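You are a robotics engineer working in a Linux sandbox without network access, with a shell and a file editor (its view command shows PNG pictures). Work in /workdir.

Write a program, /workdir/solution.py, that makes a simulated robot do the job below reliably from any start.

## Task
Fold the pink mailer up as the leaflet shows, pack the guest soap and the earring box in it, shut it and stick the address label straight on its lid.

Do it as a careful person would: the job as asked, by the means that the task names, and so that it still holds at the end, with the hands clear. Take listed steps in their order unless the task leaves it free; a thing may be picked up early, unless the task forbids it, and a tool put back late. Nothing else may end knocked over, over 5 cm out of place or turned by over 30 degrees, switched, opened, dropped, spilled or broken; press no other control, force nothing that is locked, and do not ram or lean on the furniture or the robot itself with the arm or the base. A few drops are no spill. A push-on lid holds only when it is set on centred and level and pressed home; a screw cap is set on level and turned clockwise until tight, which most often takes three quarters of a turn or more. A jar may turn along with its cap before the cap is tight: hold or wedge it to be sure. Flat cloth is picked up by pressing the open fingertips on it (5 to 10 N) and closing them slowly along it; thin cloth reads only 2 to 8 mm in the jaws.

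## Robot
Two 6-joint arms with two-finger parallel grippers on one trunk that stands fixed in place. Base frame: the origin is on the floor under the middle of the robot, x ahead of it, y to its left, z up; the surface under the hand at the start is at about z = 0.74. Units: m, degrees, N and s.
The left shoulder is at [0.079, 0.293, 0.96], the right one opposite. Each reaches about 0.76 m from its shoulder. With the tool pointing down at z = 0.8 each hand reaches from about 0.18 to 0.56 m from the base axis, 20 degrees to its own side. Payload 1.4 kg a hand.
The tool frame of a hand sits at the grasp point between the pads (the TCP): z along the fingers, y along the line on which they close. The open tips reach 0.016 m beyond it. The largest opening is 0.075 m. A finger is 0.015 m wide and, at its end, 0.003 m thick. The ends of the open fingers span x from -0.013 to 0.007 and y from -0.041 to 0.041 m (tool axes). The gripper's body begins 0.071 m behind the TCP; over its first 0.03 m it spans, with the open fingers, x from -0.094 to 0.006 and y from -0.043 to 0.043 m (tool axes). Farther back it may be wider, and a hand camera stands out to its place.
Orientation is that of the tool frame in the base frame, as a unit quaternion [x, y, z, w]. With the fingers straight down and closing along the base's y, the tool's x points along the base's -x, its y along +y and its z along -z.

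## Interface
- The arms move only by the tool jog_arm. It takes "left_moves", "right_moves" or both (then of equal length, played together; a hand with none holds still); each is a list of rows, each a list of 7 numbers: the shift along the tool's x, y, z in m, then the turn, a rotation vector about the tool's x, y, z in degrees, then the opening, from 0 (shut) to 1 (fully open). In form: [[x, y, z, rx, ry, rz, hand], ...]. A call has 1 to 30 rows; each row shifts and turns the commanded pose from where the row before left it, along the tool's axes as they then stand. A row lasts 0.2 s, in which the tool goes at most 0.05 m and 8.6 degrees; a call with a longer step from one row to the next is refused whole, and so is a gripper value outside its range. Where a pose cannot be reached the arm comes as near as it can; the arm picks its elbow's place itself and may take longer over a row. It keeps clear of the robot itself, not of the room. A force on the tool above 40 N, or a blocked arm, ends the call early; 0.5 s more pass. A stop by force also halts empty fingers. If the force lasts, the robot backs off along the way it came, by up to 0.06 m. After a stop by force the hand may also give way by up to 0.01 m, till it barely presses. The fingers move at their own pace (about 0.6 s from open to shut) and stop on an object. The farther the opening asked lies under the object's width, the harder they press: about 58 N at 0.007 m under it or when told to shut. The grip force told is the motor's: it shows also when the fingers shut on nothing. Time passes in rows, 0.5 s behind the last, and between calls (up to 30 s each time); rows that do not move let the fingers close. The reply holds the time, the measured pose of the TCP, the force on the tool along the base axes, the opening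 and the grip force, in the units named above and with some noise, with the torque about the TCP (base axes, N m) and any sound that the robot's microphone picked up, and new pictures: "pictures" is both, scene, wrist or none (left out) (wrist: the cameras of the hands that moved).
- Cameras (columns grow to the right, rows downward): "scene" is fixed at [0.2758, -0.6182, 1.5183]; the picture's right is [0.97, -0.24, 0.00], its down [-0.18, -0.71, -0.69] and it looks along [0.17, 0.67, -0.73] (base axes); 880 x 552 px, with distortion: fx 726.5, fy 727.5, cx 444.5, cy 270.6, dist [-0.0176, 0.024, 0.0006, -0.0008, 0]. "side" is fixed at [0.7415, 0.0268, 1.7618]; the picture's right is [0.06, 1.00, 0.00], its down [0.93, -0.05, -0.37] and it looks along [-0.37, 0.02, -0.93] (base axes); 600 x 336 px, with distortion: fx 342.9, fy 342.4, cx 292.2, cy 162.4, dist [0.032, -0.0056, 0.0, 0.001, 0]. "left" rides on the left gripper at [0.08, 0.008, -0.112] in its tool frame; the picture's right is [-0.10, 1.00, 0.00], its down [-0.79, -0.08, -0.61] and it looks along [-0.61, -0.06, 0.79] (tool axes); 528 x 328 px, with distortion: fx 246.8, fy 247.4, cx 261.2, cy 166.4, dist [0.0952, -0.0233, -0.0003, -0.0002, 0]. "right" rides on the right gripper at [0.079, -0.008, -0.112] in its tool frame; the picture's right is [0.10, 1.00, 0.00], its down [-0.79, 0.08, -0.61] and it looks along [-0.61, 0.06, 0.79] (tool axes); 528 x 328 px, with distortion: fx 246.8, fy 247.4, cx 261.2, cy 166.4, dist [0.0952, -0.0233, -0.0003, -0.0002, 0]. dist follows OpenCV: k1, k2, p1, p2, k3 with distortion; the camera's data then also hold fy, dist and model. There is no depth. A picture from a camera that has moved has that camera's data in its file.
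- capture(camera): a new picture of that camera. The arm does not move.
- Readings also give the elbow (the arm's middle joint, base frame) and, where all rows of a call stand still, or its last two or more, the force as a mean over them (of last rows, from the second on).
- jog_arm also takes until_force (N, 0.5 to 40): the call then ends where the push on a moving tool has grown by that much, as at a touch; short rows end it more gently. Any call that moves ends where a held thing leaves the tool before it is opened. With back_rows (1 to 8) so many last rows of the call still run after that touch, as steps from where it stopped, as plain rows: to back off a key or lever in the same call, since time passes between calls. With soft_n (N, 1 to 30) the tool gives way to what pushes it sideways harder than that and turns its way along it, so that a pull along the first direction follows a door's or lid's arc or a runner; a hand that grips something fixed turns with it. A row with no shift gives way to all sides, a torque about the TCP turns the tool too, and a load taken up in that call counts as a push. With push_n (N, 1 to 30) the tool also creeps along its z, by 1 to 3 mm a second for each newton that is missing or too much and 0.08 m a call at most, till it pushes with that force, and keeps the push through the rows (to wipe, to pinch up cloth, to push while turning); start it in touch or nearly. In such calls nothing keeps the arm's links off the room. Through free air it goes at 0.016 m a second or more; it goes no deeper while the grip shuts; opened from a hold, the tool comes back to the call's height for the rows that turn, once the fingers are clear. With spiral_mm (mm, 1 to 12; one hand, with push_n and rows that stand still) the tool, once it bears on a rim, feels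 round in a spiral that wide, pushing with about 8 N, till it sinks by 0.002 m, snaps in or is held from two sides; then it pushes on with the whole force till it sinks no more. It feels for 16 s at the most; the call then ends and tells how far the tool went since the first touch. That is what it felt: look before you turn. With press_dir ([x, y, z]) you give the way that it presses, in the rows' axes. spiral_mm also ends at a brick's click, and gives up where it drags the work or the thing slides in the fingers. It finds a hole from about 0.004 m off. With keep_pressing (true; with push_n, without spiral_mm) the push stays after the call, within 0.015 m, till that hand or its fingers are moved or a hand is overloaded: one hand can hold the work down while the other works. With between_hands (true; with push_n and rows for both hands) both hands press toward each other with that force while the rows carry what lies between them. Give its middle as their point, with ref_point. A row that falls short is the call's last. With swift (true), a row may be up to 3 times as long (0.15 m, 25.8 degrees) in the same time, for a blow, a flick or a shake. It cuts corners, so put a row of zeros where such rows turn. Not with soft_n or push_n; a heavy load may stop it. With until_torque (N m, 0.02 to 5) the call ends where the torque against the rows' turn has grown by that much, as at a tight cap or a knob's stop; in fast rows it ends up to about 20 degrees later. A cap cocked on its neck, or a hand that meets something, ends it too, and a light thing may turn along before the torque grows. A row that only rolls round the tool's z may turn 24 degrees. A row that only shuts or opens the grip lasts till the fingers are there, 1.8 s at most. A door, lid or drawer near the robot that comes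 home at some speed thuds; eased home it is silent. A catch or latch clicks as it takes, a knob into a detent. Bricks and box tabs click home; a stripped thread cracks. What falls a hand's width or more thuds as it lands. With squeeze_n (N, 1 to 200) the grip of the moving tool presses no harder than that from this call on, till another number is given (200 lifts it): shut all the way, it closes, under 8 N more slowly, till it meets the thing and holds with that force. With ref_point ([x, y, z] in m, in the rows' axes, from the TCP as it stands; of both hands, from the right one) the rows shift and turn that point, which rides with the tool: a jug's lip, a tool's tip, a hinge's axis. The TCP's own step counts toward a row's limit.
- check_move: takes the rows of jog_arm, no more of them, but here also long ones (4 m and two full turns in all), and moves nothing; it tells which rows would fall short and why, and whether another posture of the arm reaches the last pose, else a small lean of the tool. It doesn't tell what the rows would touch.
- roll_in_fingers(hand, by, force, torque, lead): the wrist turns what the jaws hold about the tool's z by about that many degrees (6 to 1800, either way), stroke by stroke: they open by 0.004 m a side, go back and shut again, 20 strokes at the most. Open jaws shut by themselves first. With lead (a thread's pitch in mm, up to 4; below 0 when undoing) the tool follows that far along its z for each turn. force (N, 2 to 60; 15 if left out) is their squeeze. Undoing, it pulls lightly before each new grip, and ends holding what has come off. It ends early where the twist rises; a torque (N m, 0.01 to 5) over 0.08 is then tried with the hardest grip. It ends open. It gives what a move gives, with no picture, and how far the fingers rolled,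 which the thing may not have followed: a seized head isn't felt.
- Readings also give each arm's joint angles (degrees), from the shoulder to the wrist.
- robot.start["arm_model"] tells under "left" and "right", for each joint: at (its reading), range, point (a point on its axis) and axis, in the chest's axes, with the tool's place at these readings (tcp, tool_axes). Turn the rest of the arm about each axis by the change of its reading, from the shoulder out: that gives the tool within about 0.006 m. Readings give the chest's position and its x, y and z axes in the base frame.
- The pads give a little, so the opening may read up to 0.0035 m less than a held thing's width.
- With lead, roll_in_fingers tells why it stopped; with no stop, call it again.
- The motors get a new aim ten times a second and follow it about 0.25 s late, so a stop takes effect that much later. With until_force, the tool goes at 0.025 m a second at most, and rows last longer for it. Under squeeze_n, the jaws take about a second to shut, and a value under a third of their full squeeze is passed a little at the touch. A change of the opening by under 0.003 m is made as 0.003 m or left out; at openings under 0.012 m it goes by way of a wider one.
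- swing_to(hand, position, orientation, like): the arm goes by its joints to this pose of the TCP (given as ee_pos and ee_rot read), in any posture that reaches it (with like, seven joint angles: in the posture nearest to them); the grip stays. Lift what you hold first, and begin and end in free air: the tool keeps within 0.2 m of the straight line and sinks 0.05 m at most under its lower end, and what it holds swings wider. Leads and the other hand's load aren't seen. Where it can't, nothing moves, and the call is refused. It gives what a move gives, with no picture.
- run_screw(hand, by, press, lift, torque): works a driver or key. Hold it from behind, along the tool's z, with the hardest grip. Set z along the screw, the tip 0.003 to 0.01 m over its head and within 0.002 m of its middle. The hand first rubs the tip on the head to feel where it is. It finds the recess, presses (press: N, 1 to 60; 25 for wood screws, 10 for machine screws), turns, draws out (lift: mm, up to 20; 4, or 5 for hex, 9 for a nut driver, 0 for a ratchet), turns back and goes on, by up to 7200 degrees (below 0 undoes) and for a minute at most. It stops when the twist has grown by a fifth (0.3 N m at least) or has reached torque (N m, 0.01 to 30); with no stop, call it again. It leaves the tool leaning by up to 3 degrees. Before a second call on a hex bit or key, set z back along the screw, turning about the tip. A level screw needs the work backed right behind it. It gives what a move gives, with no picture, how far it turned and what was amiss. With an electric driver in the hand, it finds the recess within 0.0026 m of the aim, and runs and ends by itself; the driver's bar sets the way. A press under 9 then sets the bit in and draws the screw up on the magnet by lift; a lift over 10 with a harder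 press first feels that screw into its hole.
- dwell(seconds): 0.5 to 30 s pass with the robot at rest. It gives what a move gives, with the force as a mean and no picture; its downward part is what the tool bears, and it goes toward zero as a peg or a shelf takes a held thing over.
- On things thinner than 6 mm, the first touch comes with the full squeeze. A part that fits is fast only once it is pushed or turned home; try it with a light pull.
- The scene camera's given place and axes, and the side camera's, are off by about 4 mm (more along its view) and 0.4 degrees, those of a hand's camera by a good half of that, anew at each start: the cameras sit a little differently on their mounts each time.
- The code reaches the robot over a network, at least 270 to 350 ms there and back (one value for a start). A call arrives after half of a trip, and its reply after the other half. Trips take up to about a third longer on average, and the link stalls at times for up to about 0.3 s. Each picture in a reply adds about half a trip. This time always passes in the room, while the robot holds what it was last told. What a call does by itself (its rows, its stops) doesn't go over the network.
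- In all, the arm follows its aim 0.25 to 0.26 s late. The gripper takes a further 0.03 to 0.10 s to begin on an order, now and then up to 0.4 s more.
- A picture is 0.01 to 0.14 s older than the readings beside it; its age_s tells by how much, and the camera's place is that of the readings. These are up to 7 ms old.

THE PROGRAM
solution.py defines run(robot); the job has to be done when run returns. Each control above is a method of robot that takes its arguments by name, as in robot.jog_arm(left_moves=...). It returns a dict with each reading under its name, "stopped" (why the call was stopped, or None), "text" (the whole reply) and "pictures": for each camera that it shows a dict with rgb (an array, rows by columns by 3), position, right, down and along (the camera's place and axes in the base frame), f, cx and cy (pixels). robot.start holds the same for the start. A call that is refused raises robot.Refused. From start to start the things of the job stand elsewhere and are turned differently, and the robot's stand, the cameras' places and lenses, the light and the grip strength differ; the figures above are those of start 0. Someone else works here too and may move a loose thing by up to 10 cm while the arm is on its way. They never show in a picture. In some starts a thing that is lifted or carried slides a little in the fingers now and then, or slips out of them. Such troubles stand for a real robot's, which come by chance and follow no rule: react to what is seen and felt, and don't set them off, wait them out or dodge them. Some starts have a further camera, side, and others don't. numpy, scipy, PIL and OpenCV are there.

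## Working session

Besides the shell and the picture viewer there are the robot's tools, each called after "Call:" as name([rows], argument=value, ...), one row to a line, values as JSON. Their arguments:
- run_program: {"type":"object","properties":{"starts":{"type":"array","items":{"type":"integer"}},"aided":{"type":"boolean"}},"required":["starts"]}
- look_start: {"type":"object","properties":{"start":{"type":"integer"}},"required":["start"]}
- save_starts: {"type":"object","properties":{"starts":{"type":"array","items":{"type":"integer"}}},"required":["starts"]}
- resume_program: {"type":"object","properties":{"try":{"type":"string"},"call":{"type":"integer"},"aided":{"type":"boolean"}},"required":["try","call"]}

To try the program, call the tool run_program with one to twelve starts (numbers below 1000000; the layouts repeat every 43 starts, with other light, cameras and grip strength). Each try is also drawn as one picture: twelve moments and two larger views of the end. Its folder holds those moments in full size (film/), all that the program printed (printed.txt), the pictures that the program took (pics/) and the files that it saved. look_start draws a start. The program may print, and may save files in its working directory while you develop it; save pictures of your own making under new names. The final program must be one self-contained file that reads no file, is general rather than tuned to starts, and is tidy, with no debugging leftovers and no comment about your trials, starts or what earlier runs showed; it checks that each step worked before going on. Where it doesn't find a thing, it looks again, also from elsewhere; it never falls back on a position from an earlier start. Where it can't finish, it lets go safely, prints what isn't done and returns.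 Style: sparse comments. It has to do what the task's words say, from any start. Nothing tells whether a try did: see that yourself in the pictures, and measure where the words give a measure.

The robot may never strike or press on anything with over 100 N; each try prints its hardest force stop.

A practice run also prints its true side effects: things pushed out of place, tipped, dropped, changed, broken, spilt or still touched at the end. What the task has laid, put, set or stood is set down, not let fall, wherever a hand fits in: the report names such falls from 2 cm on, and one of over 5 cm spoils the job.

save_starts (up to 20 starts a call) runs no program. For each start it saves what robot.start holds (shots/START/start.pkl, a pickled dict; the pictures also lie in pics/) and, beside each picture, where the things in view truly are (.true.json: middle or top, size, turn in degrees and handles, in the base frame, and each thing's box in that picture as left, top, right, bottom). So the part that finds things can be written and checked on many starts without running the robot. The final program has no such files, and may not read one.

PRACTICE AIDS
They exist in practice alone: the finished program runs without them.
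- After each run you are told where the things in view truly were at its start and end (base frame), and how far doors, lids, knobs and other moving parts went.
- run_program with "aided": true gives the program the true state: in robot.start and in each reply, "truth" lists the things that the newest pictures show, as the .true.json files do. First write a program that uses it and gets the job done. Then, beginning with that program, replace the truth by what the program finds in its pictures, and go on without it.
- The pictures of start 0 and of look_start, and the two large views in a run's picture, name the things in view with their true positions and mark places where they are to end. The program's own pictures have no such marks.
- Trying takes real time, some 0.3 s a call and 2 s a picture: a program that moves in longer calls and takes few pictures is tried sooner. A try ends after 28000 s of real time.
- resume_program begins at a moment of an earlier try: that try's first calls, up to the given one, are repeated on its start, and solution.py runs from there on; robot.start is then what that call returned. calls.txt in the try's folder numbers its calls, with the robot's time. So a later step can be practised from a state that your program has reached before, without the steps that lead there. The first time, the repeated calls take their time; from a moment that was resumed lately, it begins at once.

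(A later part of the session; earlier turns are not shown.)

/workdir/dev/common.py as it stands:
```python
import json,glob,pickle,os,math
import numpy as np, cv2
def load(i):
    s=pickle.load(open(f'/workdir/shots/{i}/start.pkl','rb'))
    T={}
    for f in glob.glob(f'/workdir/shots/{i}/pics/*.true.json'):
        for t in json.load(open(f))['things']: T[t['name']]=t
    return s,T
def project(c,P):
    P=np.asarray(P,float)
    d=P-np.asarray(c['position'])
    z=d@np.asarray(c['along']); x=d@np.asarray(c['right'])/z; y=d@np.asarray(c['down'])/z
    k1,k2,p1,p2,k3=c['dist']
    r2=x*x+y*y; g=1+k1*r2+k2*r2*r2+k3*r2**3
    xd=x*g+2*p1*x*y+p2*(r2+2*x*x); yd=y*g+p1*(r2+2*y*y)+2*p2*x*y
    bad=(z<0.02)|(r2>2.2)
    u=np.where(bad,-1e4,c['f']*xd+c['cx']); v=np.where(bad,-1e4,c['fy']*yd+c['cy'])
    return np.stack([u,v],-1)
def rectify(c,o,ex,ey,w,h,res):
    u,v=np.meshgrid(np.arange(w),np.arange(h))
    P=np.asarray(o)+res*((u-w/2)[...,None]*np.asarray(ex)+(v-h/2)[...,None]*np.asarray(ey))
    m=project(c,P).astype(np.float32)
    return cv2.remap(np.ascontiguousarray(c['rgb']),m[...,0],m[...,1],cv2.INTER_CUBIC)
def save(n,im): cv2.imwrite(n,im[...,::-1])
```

```bash
cd /workdir; sed -n 330,649p dev/job.py
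```

```text
        s = SIDE[hand]
        self.run(self.pin(OTHER[hand], (-s * 48, 20), 20, lean=27, above=22), self.aside(hand), pictures="wrist")
        self.locate()
        lean = max(0.0, 58 * cos(self.angles.get("front", 88)))
        key = lambda x, y, z, tilt, gap: ((s * x, y, z), rot(X * tilt) @ upright(-s * X, 28), gap)
        way = [key(126, -82 - lean, 16, 12, 0), key(134, -56, 16, 18, 0), key(130, -36, 17, 18, 0),
               key(118, -22, 22, 14, 42 + lean), key(97, -16, 26, 6, 42 + lean / 2), key(75, -22, 28, 0, 35),
               key(62, -34, 28, 0, 22)]
        stroke = Stroke(self, hand, way[0][1], Y).arrive(way[0][0])
        for k in way[1:]:
            stroke.to(*k)
        self.run(stroke.to(*key(58, -48, 28, 0, 4)).wait(1), pictures="wrist")
        for p, R, gap in way[:2:-1]:
            stroke.to(p, R, gap + 3, step=18)
        self.run(stroke.by(Z * 65, step=30), pictures="wrist")

    def take_back_ear(self, hand, angle, spot, lean):
        """Pinches a back ear at a spot (along the wall, off the wall) while the back wall stands at that angle."""
        p = at(panel_poses({"back": angle})["back"], (SIDE[hand] * 88.5, 51.5 + spot[0], spot[1]))
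        while lean < 20 and not self.reaches(hand, placed(self.M, p + 40 * Z, upright(Y, lean))):
            lean += 2
        stroke = Stroke(self, hand, upright(Y, lean), gap=36).arrive(p, 115)
        self.run(stroke.to(gap=0).wait(1), squeeze_n=200, pictures="wrist")
        return stroke, lean

    def turn_back(self, stroke, by, steps=10, force=3):
        T = about(vec(0, 51.5, CARD / 2), X * by / steps)
        for _ in range(steps):
            stroke.to(at(T, stroke.p), T[:3, :3] @ stroke.R, force=-force * Z)

    def trim_back(self, stroke):
        """Leaves the lid leaning back a little, so that its wings stay clear of the side flaps."""
        for _ in range(4):
            lack = 87 - self.angles["back"] - max(self.angles["lid"], 0) / 2
            if abs(lack) < 1.7:
                return
            self.turn_back(stroke, np.clip(1.2 * lack, -8, 15), 2, 14)
            self.run(stroke.wait(1), pictures="wrist")
            self.locate()

    def raise_back(self, hand, goal):
        """Turns the back wall up by its ears, hand over hand; this hand ends holding it down."""
        first, lean = self.take_back_ear(OTHER[hand], 0, (34, 31), 0)
        angle = 56 - lean
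        self.turn_back(first, angle)
        self.run(first, pictures="wrist")
        self.locate()
        second, _ = self.take_back_ear(hand, angle, (38, 27), 4)
        self.run(first.to(gap=36).wait(1).by(vec(0, -12, 50), step=25), pictures="wrist")
        self.turn_back(second, 91 - angle)
        self.run(second.to(force=-14 * Z, rows=2), self.aside(OTHER[hand]), pictures="wrist")
        self.locate()
        if self.angles["back"] < 84:
            self.turn_back(second, min(20, 93 - self.angles["back"]))
            self.run(second.to(force=-16 * Z, rows=2), pictures="wrist")
            self.locate()
        shift = at(inv(self.M), goal[:3, 3]) * (1, 1, 0)
        if np.linalg.norm(shift) > 18:
            self.run(second.rebase().by(shift, force=-7 * Z, step=8).wait(1), pictures="wrist")
            self.locate()
        self.run(second.rebase().to(force=-16 * Z, rows=2).wait(1), pictures="wrist")
        self.locate()
        return second

    def roll_side(self, hand):
        """Scoops a side flap up and turns its inner wall over the ears, down into the box."""
        s = SIDE[hand]
        crease, R = Crease((s * 93.3, 18), -s * X, 61), upright(Y, 48)
        low = max(self.angles[hand + " wall"] - 9, 4)
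        stroke = Stroke(self, hand, crease.tilted(R, 42), crease.inward).arrive(crease.arc(low, 146), 125)
        self.run(stroke.to(crease.arc(low, 112)), pictures="wrist")
        for angle, radius, gap in ((25, 110, 0), (40, 110, 0), (54, 108, 10), (68, 103, 30), (82, 98, 50), (94, 95, 62)):
            if angle > low:
                stroke.to(crease.arc(angle, radius), gap=gap, step=16)
        self.run(stroke.to(crease.point(24, 92), gap=70).to(crease.point(40, 78), crease.tilted(R, 40), 70), pictures="wrist")
        for u, z, tilt, gap in ((50, 57, 24, 63), (49, 36, 10, 56), (40, 25, 2, 46), (29, 27, 0, 35)):
            stroke.to(crease.point(u, z), crease.tilted(R, tilt), gap)
        self.run(stroke, pictures="wrist", squeeze_n=200)
        self.run(stroke.to(crease.point(17, 32) - 4 * Y, upright(Y, 44), 21, rows=2).wait(1), pictures="wrist")
        stroke.p, stroke.finger = stroke.p + s * X * stroke.gap / 2, 0
        return stroke

    def shut_on_side(self, stroke, squeeze):
        stroke.gap = 0
        stroke.to(stroke.p * (0, 1, 1) + SIDE[stroke.hand] * 90 * X).wait(2)
        self.run(stroke.to(force=-4 * Z).wait(1), squeeze_n=squeeze, pictures="wrist")

    def push_front(self, hand, holder):
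        """Pushes the front wall upright; the other hand's pinch on the ears then keeps it there."""
        s, out = SIDE[hand], 50 * cos(min(self.angles["front"], 88))
        stances = [facing(leaning((-s * X, lean), (Y, tilt)), -s * X) for lean in (28, 36, 20) for tilt in (24, 18)]
        R = self.roomiest(hand, stances, [(s * 55, -68 - out, 48), (s * 55, -35, 48)])
        stroke = Stroke(self, hand, R).arrive((s * 55, -70 - out, 48), 105).to((s * 55, -57 - out, 48))
        self.run(stroke, pictures="wrist")
        stroke.to((s * 55, -56, 48), force=14 * Y - 3 * Z, rows=3).wait(2)
        self.run(stroke, holder.to(force=-10 * Z - 6 * Y, rows=3), pictures="wrist")
        self.run(stroke.to((s * 55, -64, 48), rows=2).by(vec(0, -18, 12)), holder.to(force=-6 * Z, rows=2), pictures="wrist")

    def roomiest(self, hand, stances, points):
        """The first tool axes that reach the points well clear of the other arm, or else the clearest."""
        def room(R):
            poses = [placed(self.M, p, R) for p in points]
            if not self.reaches(hand, *poses):
                return -np.inf
            other = self.arms[OTHER[hand]]
            held = other.forward(other.solve(self.aim[OTHER[hand]]) + other.error)
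            return min(50, *(self.apart(*(T, held)[::-SIDE[hand]]) for T in poses))
        return max(stances, key=room)

    def clicked(self):
        return "click" in str(self.reply.get("heard", ""))

    def grip_force(self, hand):
        return self.reply[hand + "_grasp_force"]

    def lock_side(self, stroke, squeeze=12, roll=0):
        """Strokes down with a light pinch, which draws the inner wall along till its tab clicks home."""
        s, locked = SIDE[stroke.hand], False
        self.shut_on_side(stroke, squeeze)
        if self.grip_force(stroke.hand) > squeeze + 9:
            self.open_on_side(stroke)
            self.shut_on_side(stroke, squeeze)
        locked |= self.clicked()
        R = rot(-s * roll * Y) @ stroke.R
        for force in (1.1 * squeeze, 1.1 * squeeze + 5):
            stroke.by(-6 * Z, R=R, force=-force * Z, moment=-s * Y * 0.04 * squeeze * (roll > 0), rows=4)
            self.run(stroke.wait(2), pictures="wrist")
            locked |= self.clicked()
        stroke.rebase(True).R = rot(s * roll * Y) @ stroke.R
        self.run(stroke.to(force=-10 * Z, rows=2).wait(2), squeeze_n=200, pictures="wrist")
        return locked or self.clicked()

    def open_on_side(self, stroke):
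        stroke.to(rows=1).to(gap=21).wait(2).to((stroke.p[0] - 2 * SIDE[stroke.hand], 14, 32), upright(Y, 44), step=8)
        self.run(stroke.wait(1), pictures="wrist")

    def let_go(self, stroke, gap=30):
        stroke.to(rows=1).to(gap=gap).wait(1)
        self.run(stroke.by(vec(0, -16, 75), step=25), pictures="wrist")

    def in_panel(self, name):
        return panel_poses(self.angles)[name]

    def lid_pose(self, hand, lean):
        """The lid's frame, and tool axes that close across the lid with the fingers leaning in from the hand's side."""
        F, s = self.in_panel("lid"), SIDE[hand]
        return F, F[:3, :3] @ facing(vec(-s * sin(lean), -cos(lean), 0), vec(-s, 1, 0))

    def hold_lid(self, hand):
        s, (F, R) = SIDE[hand], self.lid_pose(hand, 70)
        stroke = Stroke(self, hand, R, gap=50).arrive(at(F, (s * 165, 165, 1.5)), 110)
        stroke.to(at(F, (s * 120, 156, 1.5)), step=20).to(at(F, (s * 64, 154, 1.5)), step=20)
        self.run(stroke.to(gap=0).wait(1), squeeze_n=200, pictures="wrist")
        return stroke

    def fold_over(self, hand, holder, hinge, out, lean, push):
        """One finger sweeps a flap of the standing lid round its crease, then the two pinch it flat."""
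        F, R = self.lid_pose(hand, lean)
        along = lambda angle: F[:3, :3] @ (out * cos(angle) + Z * sin(angle))
        spot = lambda angle, radius: at(F, (*hinge, CARD / 2)) + radius * along(angle)
        stroke = Stroke(self, hand, R, F[:3, 2]).arrive(spot(-24, 76), 110).to(spot(-36, 44), step=18)
        for angle, gap, share in ((-12, 0, 0.2), (8, 18, 0.6), (30, 34, 0.9), (55, 48, 1), (80, 56, 1), (103, 56, 1), (125, 48, 0.8)):
            stroke.to(spot(angle, 36), gap=gap, force=share * push * along(angle + 90))
        self.brace(holder, stroke, 1)
        self.run(stroke, holder, pictures="wrist")
        stroke.to(spot(150, 35), gap=24, force=-0.4 * push * along(0)).to(spot(175, 34), gap=0, rows=2).wait(1)
        self.brace(holder, stroke, 1)
        self.run(stroke, holder, squeeze_n=200, pictures="wrist")
        return stroke, [(spot(angle, radius), None, gap) for angle, radius, gap in ((140, 34, 32), (105, 36, 46), (70, 42, 52), (28, 82, 52))]

    def leave(self, stroke, way):
        for key in way:
            stroke.to(*key, step=18)
        self.run(stroke, pictures="wrist")

    def fold_lid_flaps(self):
        holder = self.hold_lid("left")
        self.locate()
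        self.leave(*self.fold_over("right", holder, (25, 212.1), Y, 55, 5))
        self.run(self.aside("right", 200), pictures="wrist")
        self.locate()
        right = self.fold_over("right", holder, (82.1, 148), X, 70, 3)
        self.run(holder.to(gap=40).by(-115 * X, step=25), pictures="wrist")
        self.locate()
        left = self.fold_over("left", right[0], (-82.1, 148), -X, 70, 3)
        self.leave(*left)
        shift = (at(inv(self.M), (375, -35, TABLE))) * (1, 1, 0)
        self.leave(right[0].by(shift, step=15), [(p + shift, R, gap) for p, R, gap in right[1]])

    def shut_lid(self, hand):
        """One hand squeezes the tuck flap toward the lid and steers it in; the other presses the lid home."""
        s, R = SIDE[hand], upright(-SIDE[hand] * X, 25)
        fold = lambda lid, tuck: panel_poses({"back": 90, "lid": lid, "tuck": tuck})

        def grip(lid, tuck):
            T = fold(lid, tuck)
            front = at(T["tuck"], (s * 42, 241, 0))
            d = at(T["lid"], (s * 42, 180, 0)) - front
            return front, rot(X * max(0, np.degrees(np.arctan2(d[2], d[1])))) @ R, np.linalg.norm(d)

        lid, tuck = self.angles["lid"] + self.angles["back"] - 90, self.angles["tuck"]
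        stroke = Stroke(self, hand, R, -Y, 60).arrive(grip(lid, tuck)[0] + 20 * Z, 190)
        for angle in np.linspace(lid, max(lid, 42), 6):
            stroke.to(grip(angle, tuck + 5)[0])
        self.run(stroke, pictures="wrist")
        for key in ((44, 100), (43, 118), (44, 134), (54, 134), (64, 134), (72, 132)):
            stroke.to(*grip(*key), step=8)
            self.run(stroke, pictures="wrist", squeeze_n=15)
        self.locate()
        spot = lambda lid: at(fold(lid, 90)["lid"], (-s * 48, 172, 0))
        press = self.pin(OTHER[hand], spot(74), 4, 130, lean=33, tilt=-5)
        self.run(press, pictures="wrist")
        self.run(stroke.to(gap=stroke.gap + 6).by(-70 * stroke.R[:, 2], step=15), pictures="wrist")
        self.run(press.to(spot(82), force=-6 * Z, rows=2).to(spot(90), force=-22 * Z, rows=4).wait(1), pictures="wrist")
        self.run(press.to(rows=2).by(50 * Z, step=15), pictures="wrist")

    def carry_thing(self, hand, start, goal, lean, width):
        """Takes a flat thing across its X, from one pose to another (both in the mailer's frame)."""
        tip, R = vec(0, 4, 6), upright(Y, lean)
        stroke = Stroke(self, hand, start[:3, :3] @ R, gap=OPEN).arrive(at(start, tip + 30 * Z), 120)
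        self.run(stroke.to(at(start, tip)).wait(1), pictures="wrist")
        self.run(stroke.to(gap=0).wait(5), squeeze_n=16, pictures="wrist")
        if abs(self.width(hand) - width) > 6:
            raise Trouble("the fingers missed a thing")
        above = at(goal, tip + 72 * Z)
        stroke = Stroke(self, hand, goal[:3, :3] @ R).arrive((SIDE[hand] * 170, -70, 110), 110)
        stroke.to(above - 40 * Y + 10 * Z, step=35).to(above, step=20)
        self.run(stroke.wait(1), pictures="wrist")
        self.run(stroke.to(at(goal, tip), force=-2 * Z).wait(1), pictures="wrist")
        stroke.to(gap=width + 9, rows=1).wait(2).to(above - 10 * Y, step=20).by(vec(0, -50, 30), step=25)
        self.run(stroke, pictures="wrist")

    def slide(self, way, span, height, row, force=7):
        """Two fingertips press on the blank and take it through the places in way."""
        moves = [inv(self.M) @ M for M in way]
        across = self.M[:3, :3].T @ rot(-Z * yaw_of(moves[-1]) / 2) @ -Y
        strokes = []
        for hand, s in SIDE.items():
            p = s * span * across + vec(0, row, height)
            tips = [at(M, p) for M in (self.M, *way)]
            far = max(tips, key=lambda t: np.linalg.norm((t - self.arms[hand].points[0])[:2]))
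            R = facing(leaning((-s * across, 62 - 0.45 * span)), -s * across)
            R = self.M[:3, :3].T @ self.eased(hand, placed(np.eye(4), far + Z * 30, self.M[:3, :3] @ R))[:3, :3]
            strokes.append(Stroke(self, hand, R).arrive(p + Z * 12, 90 + height / 2).to(p - Z * 3, force=-3 * Z, step=6).wait(1))
        self.run(*strokes)
        for stroke in strokes:
            stroke.touched(height)
            p, R = stroke.p * (1, 1, 0) + Z * height, stroke.R
            for T in moves:
                lead = 0.5 * force * unit((at(T, p) - stroke.p) * (1, 1, 0) + 1e-6)
                stroke.to(at(T, p), rot(Z * yaw_of(T) / 2) @ R, force=lead - force * Z, step=40)
        self.run(*strokes)
        for _ in range(2):
            lags = [(stroke.p - stroke.reached()) * (1, 1, 0) for stroke in strokes]
            if max(map(np.linalg.norm, lags)) > 6:
                self.run(*(stroke.to(force=stroke.force + np.clip(0.3 * lag, -3, 3), rows=2)
                           for stroke, lag in zip(strokes, lags)))
        for stroke in strokes:
            stroke.to(stroke.reached() * (1, 1, 0) + Z * height, force=-force * Z, rows=2).to(rows=2).by(Z * 30, step=15)
        self.run(*strokes)
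        self.M = way[-1]

    def bring(self, goal, span=88, height=CARD, row=0):
        for _ in range(6):
            turn = wrap(yaw_of(goal) - yaw_of(self.M))
            shift = goal[:3, 3] - self.M[:3, 3]
            if abs(turn) < 6 and np.linalg.norm(shift[:2]) < 20:
                return
            parts = max(1, np.ceil(abs(turn) / 68))
            count = int(max(abs(turn) / parts / 5, np.linalg.norm(shift) / 12, 2))
            self.slide([pose(self.M[:3, 3] + s * shift, rot(Z * s * turn / parts) @ self.M[:3, :3])
                        for s in np.arange(1, count + 1) / count], span, height, row)
            self.clear()


    def label_poses(self, F, R, height):
        p = vec(-31 * np.sign(R[0, 0]), -20, height + 3)
        return [placed(F, p + d, R) for d in (0 * Z, -35 * R[:, 2] * (1, 1, 0), vec(0, -15, 50))]

    def label_plan(self, label):
        """Tool axes that reach the label's free edge, and a place for the mailer where they reach its lid."""
        grips = [(pitch, turn, side) for pitch in (15, 22, 30, 38, 46) for turn in (0, 15, -15, 30, -30) for side in (1, -1)]
        places = [(x, y, turn) for x in (420, 460, 500) for y in (-25, -70, 20) for turn in range(-60, 76, 15)]
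        for pitch, turn, side in sorted(grips, key=lambda g: g[0] + 0.4 * abs(g[1])):
            grip = lambda pitch: rot(-X * pitch) @ rot(Z * turn) @ facing(Y, side * X)
            take, lay = grip(pitch), grip(max(pitch, 23))
            if self.reaches("right", *self.label_poses(label, take, FEEDER), room=10):
                for x, y, turn in sorted(places, key=lambda p: p[0] + abs(p[1] + 25) + 2 * abs(p[2])):
                    M = flat_pose(x, y, turn - 90)
                    poses, pin = self.label_poses(M @ pose(20 * X), lay, LID), placed(M, (-8, 22, LID), LABEL_PIN)
                    if self.reaches("right", *poses, room=20) and self.reaches("left", pin, pose(Z * 40) @ pin) \
                            and min(self.apart(pin, T) for T in poses[:2]) > 30:
                        return take, lay, M
        raise Unreachable("the label is out of reach")

    def pinch_label(self, R):
        p = vec(-31 * np.sign(R[0, 0]) - 6 * R[0, 2], -20, FEEDER - 10 * R[2, 2])
        stroke = Stroke(self, "right", R, gap=24).arrive(p - 35 * R[:, 2] * (1, 1, 0), 150)
        self.run(stroke.to(p, step=8), pictures="wrist")
        self.run(stroke.to(p + 0.6 * (p - stroke.reached())).wait(1))
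        self.run(stroke.to(gap=0).wait(2), squeeze_n=200, pictures="wrist")
        return stroke

    def lay_label(self, R, grip):
        centre = vec(20, 0, LID)
        p = centre + grip
        stroke = Stroke(self, "right", R).arrive(p + 45 * Z, 160)
        self.run(stroke, pictures="wrist")
        self.run(stroke.to(p + 20 * Z).wait(1), pictures="wrist")
        self.run(stroke.to(p + 8 * Z, step=5).wait(1), pictures="wrist")
        pin = self.pin("left", centre + (-28, 22, 0), 6, 130, lean=30, tilt=-5, heading=25)
        self.run(pin, pictures="wrist")
        self.run(stroke.to(gap=8).by(3 * Z).wait(1), pictures="wrist")
        self.run(stroke.by(-30 * R[:, 2] * (1, 1, 0), step=6), pictures="wrist")
        self.run(stroke.by(vec(30, -5, 30), step=20).by(vec(130, 0, 10), step=35), pictures="wrist")
        self.run(self.aside("right", 130), pin.to(rows=1).by(vec(-20, 0, 25)))
        pin = self.pin("left", centre + (30, 22, 0), 6, 80, lean=20)
        for x, y in ((0, 22), (0, 0), (30, 0), (30, -22), (0, -22), (-30, -22), (-30, 0)):
            pin.to(rows=1).by(12 * Z).to(centre + (x, y, 12), step=30).by(-12 * Z).to(force=-6 * Z).wait(1)
        self.run(pin.to().by(50 * Z, step=20), pictures="wrist")
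```

```bash
cd /workdir; cat dev/first.py; cat solution.py
```

```text
"aided top level for experiments"
from job import *
from harness import *
def attempt(j,f,*a,**k):
    try: f(*a,**k); ok=True
    except Trouble as e: j.robot.say('TROUBLE',f.__name__,e,[f'{x.name}:{x.lineno}' for x in traceback.extract_tb(e.__traceback__)][1:5]); ok=False
    for _ in range(2):
        try: j.clear(); break
        except Trouble as e: j.robot.say('TROUBLE clear',e)
    j.robot.capture(camera='scene'); j.locate()
    return ok
fake=lambda j:isinstance(j.robot.rb,Fake)
def until(j,test,f,*a,n=2,sets={}):
    for _ in range(n):
        if not test():
            attempt(j,f,*a)
            if fake(j): j.robot.A.update(sets); j.locate()
    if not test(): raise Trouble('gave up '+f.__name__)
def thing(j,n):
    t=j.robot.O.get(n) or common.load(startno()%43)[1][n]
    return j.bias@flat_pose(1000*t['centre'][0],1000*t['centre'][1],t['yaw'])
def square(j):
    j.robot.say('   at',j.M[:2,3],round(yaw_of(j.M)))
    if abs(yaw_of(j.M)+90)>6 or np.linalg.norm(j.M[:2,3]-j.work)>20: attempt(j,j.bring,flat_pose(*j.work,-90),62,3,20); j.robot.say('   at',j.M[:2,3],round(yaw_of(j.M)))
def lock(j,st,kinds):
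    for k,(sq,roll) in enumerate(kinds):
        if k: j.open_on_side(st)
        ok=j.lock_side(st,sq,roll); j.robot.say('   locked',ok,sq,roll); j.robot.capture(camera='side' if 'side' in common.load(startno()%43)[0]['pictures'] else 'scene'); j.locate()
        if ok or fake(j): break
    if j.grip_force(st.hand)<45 and not fake(j) and not ok: j.open_on_side(st); j.shut_on_side(st,200)
    return ok
def creases(j):
    A=lambda n:j.robot.A.get(n,0)
    for h in HANDS[::-1]: until(j,lambda:A(h+' back ear')>70,j.fold_back_ear,h,n=3,sets={h+' back ear':90})
    until(j,lambda:A('back')>13,j.crease_back,'right',sets={'back':20})
    if fake(j): j.fold_front=lambda h:0
    until(j,lambda:A('front')>68,j.fold_front,'left',n=3,sets={'front':80})
    square(j)
    for h in HANDS: until(j,lambda:A(h+' front ear')>70,j.fold_front_ear,h,sets={h+' front ear':90})
    square(j)
    for h in HANDS: until(j,lambda:A(h+' wall')>15,j.crease_side,h,n=3,sets={h+' wall':35})
def walls(j,hold=None):
    if fake(j): Stroke.rebase=lambda s,t=0:s
    hold=hold or j.raise_back('right',flat_pose(max(j.work[0],388),j.work[1],-90))
    if not fake(j): j.trim_back(hold)
    a=j.roll_side('left')
    if not fake(j) and j.robot.A['left wall']<80: raise Trouble('sweep failed')
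    def press(): j.turn_back(hold,max(1,92-j.angles['back']),2,16); j.run(hold.wait(1),pictures='wrist'); j.locate()
    ok=False
    if j.angles['front']>82: press(); ok=lock(j,a,[(12,0)])
    else: j.shut_on_side(a,200); j.run(a.to(force=-8*Z).wait(1))
    if not ok:
        j.let_go(hold); j.locate(); a.rebase(); j.push_front('right',a); j.robot.capture(camera='scene'); j.locate()
        B=j.angles['back'] if not fake(j) else 84
        hold,_=j.take_back_ear('right',B,(38,27),int(B-50)); press()
        if j.angles['back']<89 and not fake(j): press()
        a.rebase(); ok=lock(j,a,[(10,0)])
    j.let_go(hold); j.locate()
    b=j.roll_side('right'); ok2=lock(j,b,[(12,0),(14,7)])
    if not ok: j.open_on_side(a); ok=lock(j,a,[(12,0),(14,7)])
    if not ok2: j.open_on_side(b); ok2=lock(j,b,[(8,5)])
    j.let_go(a,24); j.run(j.aside('left'),pictures='wrist'); j.locate(); b.bears=None
    goal=flat_pose(408,np.clip(j.M[1,3],-10,15),-90); T=inv(j.M)@goal
    b.rebase(); b.R=(inv(j.M)@j.tool('right'))[:3,:3]
    j.run(b.to(force=-2*Z).to(at(T,b.p),T[:3,:3]@b.R,force=-2*Z).wait(1),pictures='wrist')
    if fake(j): j.M=goal; b.p=at(inv(T),b.p)
    j.locate(); b.rebase(); b.R=(inv(j.M)@j.tool('right'))[:3,:3]; j.let_go(b,24)
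    if fake(j): j.robot.A.update({'back':90,'left wall':90,'right wall':90})
def pack(j):
    for n,w,x in (('guest soap',45,-36),('earring box',50,28)):
        I=inv(j.M)@thing(j,n); goal=pose((x,2,CARD))
        for a in sorted(range(0,360,90),key=lambda a:abs(wrap(yaw_of(I)+a+45))):
            if n=='guest soap' and a%180==0: continue
            T=pose(I[:3,3]*(1,1,0),rot(Z*(yaw_of(I)+a)))
            lean=next((l for l in (32,20,8) if j.reaches('left',*[placed(j.M@T,(0,4,z),upright(Y,l)) for z in (6,60)])),None)
            if lean==32: break
        j.robot.say('   pack',n,round(yaw_of(T)),lean)
        if fake(j): j.width=lambda h:w
        try: j.carry_thing('left',T,goal,32,w); j.locate()
        except Trouble as e: j.robot.say('TROUBLE carry',e)
def label_look(j):
    rim=panel_rim([(-45,-33),(45,-33),(45,33),(-45,33)],3); rim[:,0,2]=0
    j.run(Stroke(j,'right',j.M[:3,:3].T@j.eased('right',placed(j.M,(0,-30,130),upright(Y,25)))[:3,:3],gap=OPEN).arrive((0,-30,130),130).wait(1),pictures='wrist')
    if not fake(j):
        v=j.view('right'); v.T=j.camera('right',v); v.pink=v.log.min(2); v.dark=-9
        T,_,good=v.fit(inv(v.T)@j.M@pose((0,0,75.3)),rim,(22,12,6,3,3),[15]*3+[2]*3); P=v.T@T
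        M=pose(P[:3,3]-Z*75,rot(Z*yaw_of(P))); j.robot.say('   label fit',offset(inv(j.M)@M),good.mean()); j.bias=M@inv(j.M)@j.bias; j.M=M
class Free(Exception): pass
def release(j,st):
    p0,R=st.p,st.R; z0=st.reached()[2]
    def go(tag,check=True,**k):
        try: j.run(st.wait(1),pictures='wrist',**k)
        except Blocked: pass
        t=j.robot.O.get('address label'); f=j.robot.O.get('label feeder'); up=st.reached()[2]-z0
        j.robot.say('   ',tag,'up',round(up,1),'tilt',t and t['tilt'],f and f['tilt'])
        if check and up>19 and not fake(j): raise Free
    def roll(a):
        st.to(p0,R); T=about(vec(p0[0],0,75),Y*a); st.to(at(T,p0),T[:3,:3]@R,rows=abs(a)/4); go(f'roll {a}',False)
        st.to(p0+3*Z,R,rows=abs(a)/5); go('unroll',False); st.to(p0+28*Z); go('lift')
    try:
        st.to(p0+28*Z); go('up')
        for a in (12,-12,17,-17):
            try: roll(a)
            except Unreachable: pass
    except Free: return True
    return fake(j)
def label(j,lay):
    take,layR,M=j.label_plan(thing(j,'address label')); j.robot.say('   plan',take[:,2]*10,take[:,0]*10,M[:2,3],round(yaw_of(M)))
    if lay: attempt(j,j.bring,M,60,LID)
    M,b=j.M,j.bias
    try:
        j.M=thing(j,'address label'); label_look(j)
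        st=j.pinch_label(take); grip=st.p*(1,1,0)+3*Z
        free=release(j,st); j.robot.say('   FREE',free)
        if not free: j.run(st.to(grip+75*Z,take).to(gap=20).wait(2)); j.run(st.by(-50*Y),pictures='wrist'); return
        j.run(st.by(vec(0,-12,25)),pictures='wrist'); j.robot.capture(camera='scene')
    finally: j.M,j.bias=M,b
    if lay: j.lay_label(layR,grip)
import sys; sys.path.insert(0,'/workdir/dev')
from first import *
RESS={4:('044_start4',78),13:('044_start13',86),25:('044_start25',85),21:('044_start21',97)}
class J(Aided,Job): pass
def script(j):
    j.robot.A.update([e for e in pickle.load(open(f'/workdir/runs/{RESS[startno()][0]}/log.pkl','rb')) if e['n']==RESS[startno()][1]][0]['A']); j.locate(); shut=False
    hold=j.here('right'); hold.force=-14*Z; attempt(j,walls,j,hold); A=j.angles
    if min(A['left wall'],A['right wall'])>80:
        attempt(j,pack,j)
        if attempt(j,j.fold_lid_flaps) or fake(j):
            if fake(j): j.angles.update(tuck=85)
            attempt(j,j.shut_lid,'left'); shut=j.angles['lid']>70 or fake(j)
    if shut: attempt(j,label,j,shut)
def run(robot): runjob(robot,J,script,RESS[startno()])
```

```bash
cd /workdir; cat dev/harness.py; cat dev/show.py; cat /tmp/lk.py; for r in 041 043 044; do ls -ld --time-style=full-iso runs/${r}_start* | awk '{print $7,$9}' | cut -c1-8,19- | tr '\n' ' '; echo; done
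```

```text
"dev only: logging proxy, offline stand-in, clearance model"
import sys,os,time,pickle,glob,traceback; sys.path.insert(0,'/workdir/dev')
from core import *
import common
np.set_printoptions(suppress=True,precision=1,linewidth=220)
AB={'front wall':'front','back wall':'back','lid':'lid','tuck flap':'tuck'}
for h in HANDS:
    for a,b in (('front ear','front ear'),('back ear','back ear'),('lid wing','wing'),('outer wall','wall'),('wall top','top'),('inner wall','inner')): AB[f'{h} {a}']=f'{h} {b}'
short=lambda n:(''.join(w[0] for w in n.split()).upper()+('g' if 'wing' in n else '')) if ' ' in n else n[0].upper()
def startno():
    m=re.search(r'start(\d+)',os.getcwd()); return int(m.group(1)) if m else 20
def truth_of(r):
    A={};M=None;O={}
    for t in r.get('truth') or []:
        n=t['name']
        if n=='pink mailer': M=t
        elif n.startswith('pink mailer ') and 'now' in t: A[AB.get(n[12:],n[12:])]=t['now']
        else: O[n]=t
    return M,A,O
def capsules(arm,q,gap):
    T,P,ax=arm.chain(q); C=[]; g=gap/2
    t=lambda *p:at(T,p)
    for s in (1,-1):
        C+=[('tip',t(-1,s*(g+2),12),t(-8,s*(g+4),-12),4),('finger',t(-8,s*(g+5),-15),t(-15,s*(g+10),-62),13),('finger',t(-18,s*(g+4),-15),t(-62,s*(g+8),-66),10)]
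        C+=[('body',t(-16,s*24,-93),t(-72,s*24,-93),24)]
    C+=[('cam',t(80,0,-112),t(88,0,-124),20),('stalk',t(0,0,-125),t(80,0,-122),8),('motor',t(-43,0,-115),P[5],33),('j5',P[5],P[4],36),('j4',P[4],P[3],38),('fore',P[3],P[2],36),('upper',P[2],P[1],40)]
    return C
def segd(a,b,c,d):
    s=np.linspace(0,1,12)[:,None]; P=a+(b-a)*s; e=d-c; u=np.clip((P-c)@e/(e@e+1e-9),0,1); return np.linalg.norm(P-c-u[:,None]*e,axis=1).min()
def clearance(arms,q,gap):
    L,R=[capsules(arms[h],q[h],gap[h]) for h in HANDS]
    A,B=[np.array([[c[1],c[2]] for c in C]) for C in (L,R)]; ra,rb=[np.array([c[3] for c in C]) for C in (L,R)]
    P=A[:,None,:1]+(A[:,None,1:]-A[:,None,:1])*np.linspace(0,1,12)[:,None]; c=B[None,:,:1]; e=B[None,:,1:]-c
    u=np.clip(((P-c)*e).sum(-1,keepdims=True)/((e*e).sum(-1,keepdims=True)+1e-9),0,1); D=np.linalg.norm(P-c-u*e,axis=-1).min(-1)-ra[:,None]-rb
    lk=np.array([c[0] in('j4','j5','fore','motor') for c in L]); D=D-10*(lk[:,None]&lk)
    i,k=np.unravel_index(D.argmin(),D.shape); best=(round(D[i,k]),L[i][0],R[k][0])
    for h in HANDS: best=min(best,(round(arms[h].room(q[h]))+25,h,'BASE'))
    return best
class Proxy:
    def __init__(s,robot,n0=0):
        s.rb=robot; s.start=robot.start; s.Refused=robot.Refused; s.n=n0; s.log=[]; s.f=open('log.txt','w'); s.job=None; s.t0=time.time(); s.M=None; s.A={}; s.O=truth_of(robot.start)[2]; s.seen={}; s.last=robot.start; s.states={}
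        s.log.append(dict(robot.start,n=n0,tag='start',M=None))
    def say(s,*a): print(*a,file=s.f,flush=True)
    def __getattr__(s,name):
        def call(**k):
            s.snap()
            r=getattr(s.rb,name)(**k); s.n+=1; s.note(name,r,k); return r
        return call
    def snap(s):
        j=s.job
        if j is not None:
            try: s.states[s.n]=pickle.dumps({k:v for k,v in j.__dict__.items() if k not in('robot','reply')})
            except Exception as e: pass
    def note(s,name,r,k):
        st=[f for f in traceback.extract_stack() if not f.filename.endswith('harness.py') and f.name not in('play','move','<module>','run','<lambda>','view','_run_code','_run_module_code','run_path','_run_module_as_main')]
        tag=f'{st[-1].name}:{st[-1].lineno}' if st else ''
        if 'left_ee_pos' in r: s.last=r
        M,A,O=truth_of(r); s.A.update(A); j=s.job; out=[f"{s.n} {s.last['clock']:.0f}s {tag}"]; Mj=getattr(j,'M',None)
        if j is not None and Mj is not None and name!='capture':
            keep=j.reply; j.reply=s.last
            for h in HANDS:
                if h+'_moves' in k or name!='jog_arm':
                    out.append(f"{h[0]}{at(inv(Mj)@j.tool(h),TIP)} F{np.round(Mj[:3,:3].T@np.array(s.last[h+'_contact_force'])).astype(int)} w{j.width(h):.1f}")
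            j.reply=keep
        if M is not None and Mj is not None:
            d=inv(Mj)@flat_pose(1000*M['centre'][0],1000*M['centre'][1],M['yaw']); out.append(f"M({d[0,3]:.0f},{d[1,3]:.0f},{yaw_of(d):.0f}"+(f",t{M['tilt']})" if M['tilt'] else ')'))
        s.O.update(O)
        for n,t in O.items():
            if n in('guest soap','earring box','address label','label feeder') and Mj is not None:
                d=inv(Mj)@getattr(j,'bias',np.eye(4))@pose(1000*np.array(t['centre']),rot(Z*t['yaw'])); w=f"{n.split()[-1]}({d[0,3]:.0f},{d[1,3]:.0f},{d[2,3]:.0f},{yaw_of(d):.0f},t{t['tilt']})"
                key=(tuple(np.round(t['centre'],3)),round(t['yaw']),t['tilt'])
                if s.seen.setdefault(n,key)!=key: out.append(w); s.seen[n]=key
        out.append(' '.join(f"{short(n)}={v:.0f}" for n,v in sorted(A.items())))
        if r.get('stopped'): out.append('STOP '+r['stopped'][11:75])
        for key,v in r.items():
            if 'reach' in key or 'heard' in key or 'sound' in key or 'hits' in key or 'microphone' in key: out.append(f'!! {key[:22]}: {str(v)[:150]}')
        s.say(*out); s.log.append(dict({**s.last,'pictures':{}},**r,n=s.n,tag=tag,M=Mj,wall=time.time()-s.t0,kw=k,A=dict(s.A)))
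    def close(s):
        s.snap(); s.say('wall',round(time.time()-s.t0)); pickle.dump(s.log,open('log.pkl','wb')); pickle.dump(s.states,open('states.pkl','wb'))
def runjob(robot,cls,script,resume=None):
    p=Proxy(robot,resume[1] if resume else 0)
    if resume:
        j=cls.__new__(cls); j.__dict__.update(pickle.loads(pickle.load(open(f'/workdir/runs/{resume[0]}/states.pkl','rb'))[resume[1]])); j.robot=p; j.reply=robot.start
        if 'left_ee_pos' not in j.reply: j.reply=p.last=[e for e in pickle.load(open(f'/workdir/runs/{resume[0]}/log.pkl','rb')) if e['n']==resume[1]][0]
    else: j=cls(p)
    p.job=j
    if isinstance(robot,Fake): cls.sight=lambda *a,**k:None
    try: script(j)
    except Exception:
        p.say(traceback.format_exc()[-900:])
        if isinstance(robot,Fake): traceback.print_exc()
    p.close()
class Fake:
    "arms follow the rows exactly; reports reach and arm-arm clearance"
    class Refused(Exception): pass
    worst=(999,); warn=40
    def __init__(s,start,resume=None):
        st,T=common.load(start%43); s.start=dict(st); s.pics=st['pictures']; rig=Rig(s); s.arms=rig.arms; s.T=dict(rig.aim); s.n=0
        if resume:
            s.start=dict([e for e in pickle.load(open(f'/workdir/runs/{resume[0]}/log.pkl','rb')) if e['n']==resume[1]][0]); s.n=resume[1]
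            S=pickle.loads(pickle.load(open(f'/workdir/runs/{resume[0]}/states.pkl','rb'))[resume[1]]); s.T=dict(S['aim']); s.arms=S['arms']
        s.r={k:v for k,v in s.start.items() if k.startswith(HANDS) and 'reach' not in k}; s.r.update(clock=0,pictures={},stopped=None); s.trace=[]
    def jog_arm(s,**k):
        r=dict(s.r); s.n+=1; n=max(len(k.get(h+'_moves',[])) for h in HANDS); q={h:np.array(r[h+'_joint angles'])[Arm.JOINTS] for h in HANDS}; worst=(999,); assert 0<n<=30
        for i in range(n):
            for h in HANDS:
                if h+'_moves' not in k: continue
                row=np.array(k[h+'_moves'][i]); assert np.linalg.norm(row[:3])<=0.05 and (np.linalg.norm(row[3:6])<=8.6),row
                s.T[h]=s.T[h]@nudge(row[:6]*[1000,1000,1000,1,1,1]); r[h+'_width']=row[6]*0.075
                try: q[h]=s.arms[h].joints_for(s.T[h],q[h],-0.3) if not s.arms[h].error.any() else s.arms[h].solve(s.T[h],q[h])
                except Unreachable: print('SHORT',s.n,i,h,q[h])
            gap={h:r[h+'_width']*1000 for h in HANDS}; worst=min(worst,clearance(s.arms,q,gap)+(i,)); s.trace.append((s.n,dict(q),gap))
        s.worst=min(s.worst,worst)
        if worst[0]<s.warn: print('call',s.n,'clearance',worst)
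        for h in HANDS: r[h+'_joint angles']=np.insert(q[h],2,0); r[h+'_ee_pos']=s.T[h][:3,3]/1000; r[h+'_ee_rot']=Rotation.from_matrix(s.T[h][:3,:3]).as_quat()
        r['clock']+=0.2*n+0.9; s.r=r; return r
    def capture(s,camera): return {'pictures':{camera:s.pics.get(camera,s.pics['scene'])}}
    def dwell(s,seconds): return s.r
    def swing_to(s,**k): return s.r
def true_M(j):
    M,_,_=truth_of(j.reply)
    return None if M is None else flat_pose(1000*M['centre'][0],1000*M['centre'][1],M['yaw'])
class Aided:
    "locate() from the truth, shifted as the calibration saw it"
    def lock(j):
        T=true_M(j); j.bias=np.eye(4) if T is None else j.M@inv(T)
    def locate(j,*a,**k):
        if true_M(j) is not None: j.M=j.bias@true_M(j)
        j.angles={**{n:0 for n in PANELS},**j.robot.A}
    def lifted(j,name):
        A=j.robot.A; return sum(A.get(n,0) for n in ([name] if 'inner' not in name else [name[:-5]+x for x in('inner','top','wall')]))>12
"show.py RUN [regex]: log lines with only the angles that changed"
import sys,glob,re
for d in sorted(glob.glob(f'/workdir/runs/{sys.argv[1]}*')):
    print('==',d.split('/')[-1]); last={}; cur={}
    for l in open(d+'/log.txt'):
        l=l.rstrip(); cur.update(re.findall(r' ([A-Za-z]{1,3})=(-?\d+)',l))
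        if re.match(r'\d+ \d+s',l):
            ch={k:v for k,v in sorted(cur.items()) if abs(int(v)-int(last.get(k,0)))>1}
            l=re.sub(r' [A-Za-z]{1,3}=-?\d+','',l); l=re.sub(r'(-?\d+\.\d?)(?=[ \]])',lambda m:str(round(float(m.group(1)))),l); l=re.sub(r' +\]',']',re.sub(r'\[ +','[',re.sub(' +',' ',l)))
            l=re.sub(r'[lr]\[-?2[01]\d -?\d+ 1[34]\d\] F\[[^\]]*\] w7[45] ','',l)+' '+' '.join(f'{k}={v}' for k,v in ch.items())
            if len(sys.argv)<3 or re.search(sys.argv[2],l) or 'STOP' in l or '!!' in l: print(l[:230]); last.update(ch)
        elif len(sys.argv)<3 or not l.startswith('  ') or re.search(sys.argv[2],l): print(l[:230])
import sys,pickle,glob; sys.path.insert(0,'/workdir/dev')
from harness import *
for d in sorted(sum((glob.glob(f'/workdir/runs/{a}') for a in sys.argv[1:]),[])):
    L=pickle.load(open(d+'/log.pkl','rb')); T=open(d+'/log.txt').read().split('\n'); print('==',d[-11:])
    for e in L[1:]:
        if not re.match('roll_side|lock|shut_on|open_on|let_go|push_front|press|walls',e['tag']): continue
        M,A,O=truth_of(e); line=[t for t in T if t.startswith(f"{e['n']} ")][0]; out=[e['n'],e['tag'][:7]]
        for h,s in SIDE.items():
            if h+'_moves' not in e['kw']: continue
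            w,t,i=[A.get(h+' '+k,np.nan) for k in('wall','top','inner')]
            p=at(panel_poses({h+' wall':w,h+' top':t,h+' inner':i})[h+' inner'],(s*220.6,0,1.5)) if w+t+i>215 else [0,0,0]
            m=re.search(h[0]+r'\[([^\]]*)\] F\[([^\]]*)\]',line); P=[round(float(x)) for x in m.group(1).split()]
            out.append(f"{h[0]}{P} Fz{m.group(2).split()[2]} w{1000*e[h+'_width']:.1f} g{e[h+'_grasp_force']:.0f} W{w:.0f} T{t:.0f} I{i:.0f} X{s*p[0]:.1f}".replace(', ',','))
        out+=[f'{k[0].upper()}{A[k]:.0f}' for k in('front','back') if k in A]+[e.get('heard',''),'STOP' if e.get('stopped') else '']; print(*out)
19:18:16 runs/041_start0 19:05:47 runs/041_start1 19:37:29 runs/041_start13 19:29:24 runs/041_start18 19:26:40 runs/041_start20 19:06:20 runs/041_start25 19:32:39 runs/041_start4 19:26:54 runs/041_start6 19:33:37 runs/041_start61 19:29:04 runs/041_start63 
20:47:43 runs/043_start0 20:43:29 runs/043_start1 20:37:10 runs/043_start13 20:37:45 runs/043_start18 20:38:29 runs/043_start20 20:52:28 runs/043_start21 20:47:34 runs/043_start25 20:37:59 runs/043_start36 20:47:16 runs/043_start4 20:39:45 runs/043_start6 
21:39:37 runs/044_start13 21:41:57 runs/044_start18 21:41:30 runs/044_start21 21:39:04 runs/044_start25 21:41:53 runs/044_start36 21:39:42 runs/044_start4 
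```

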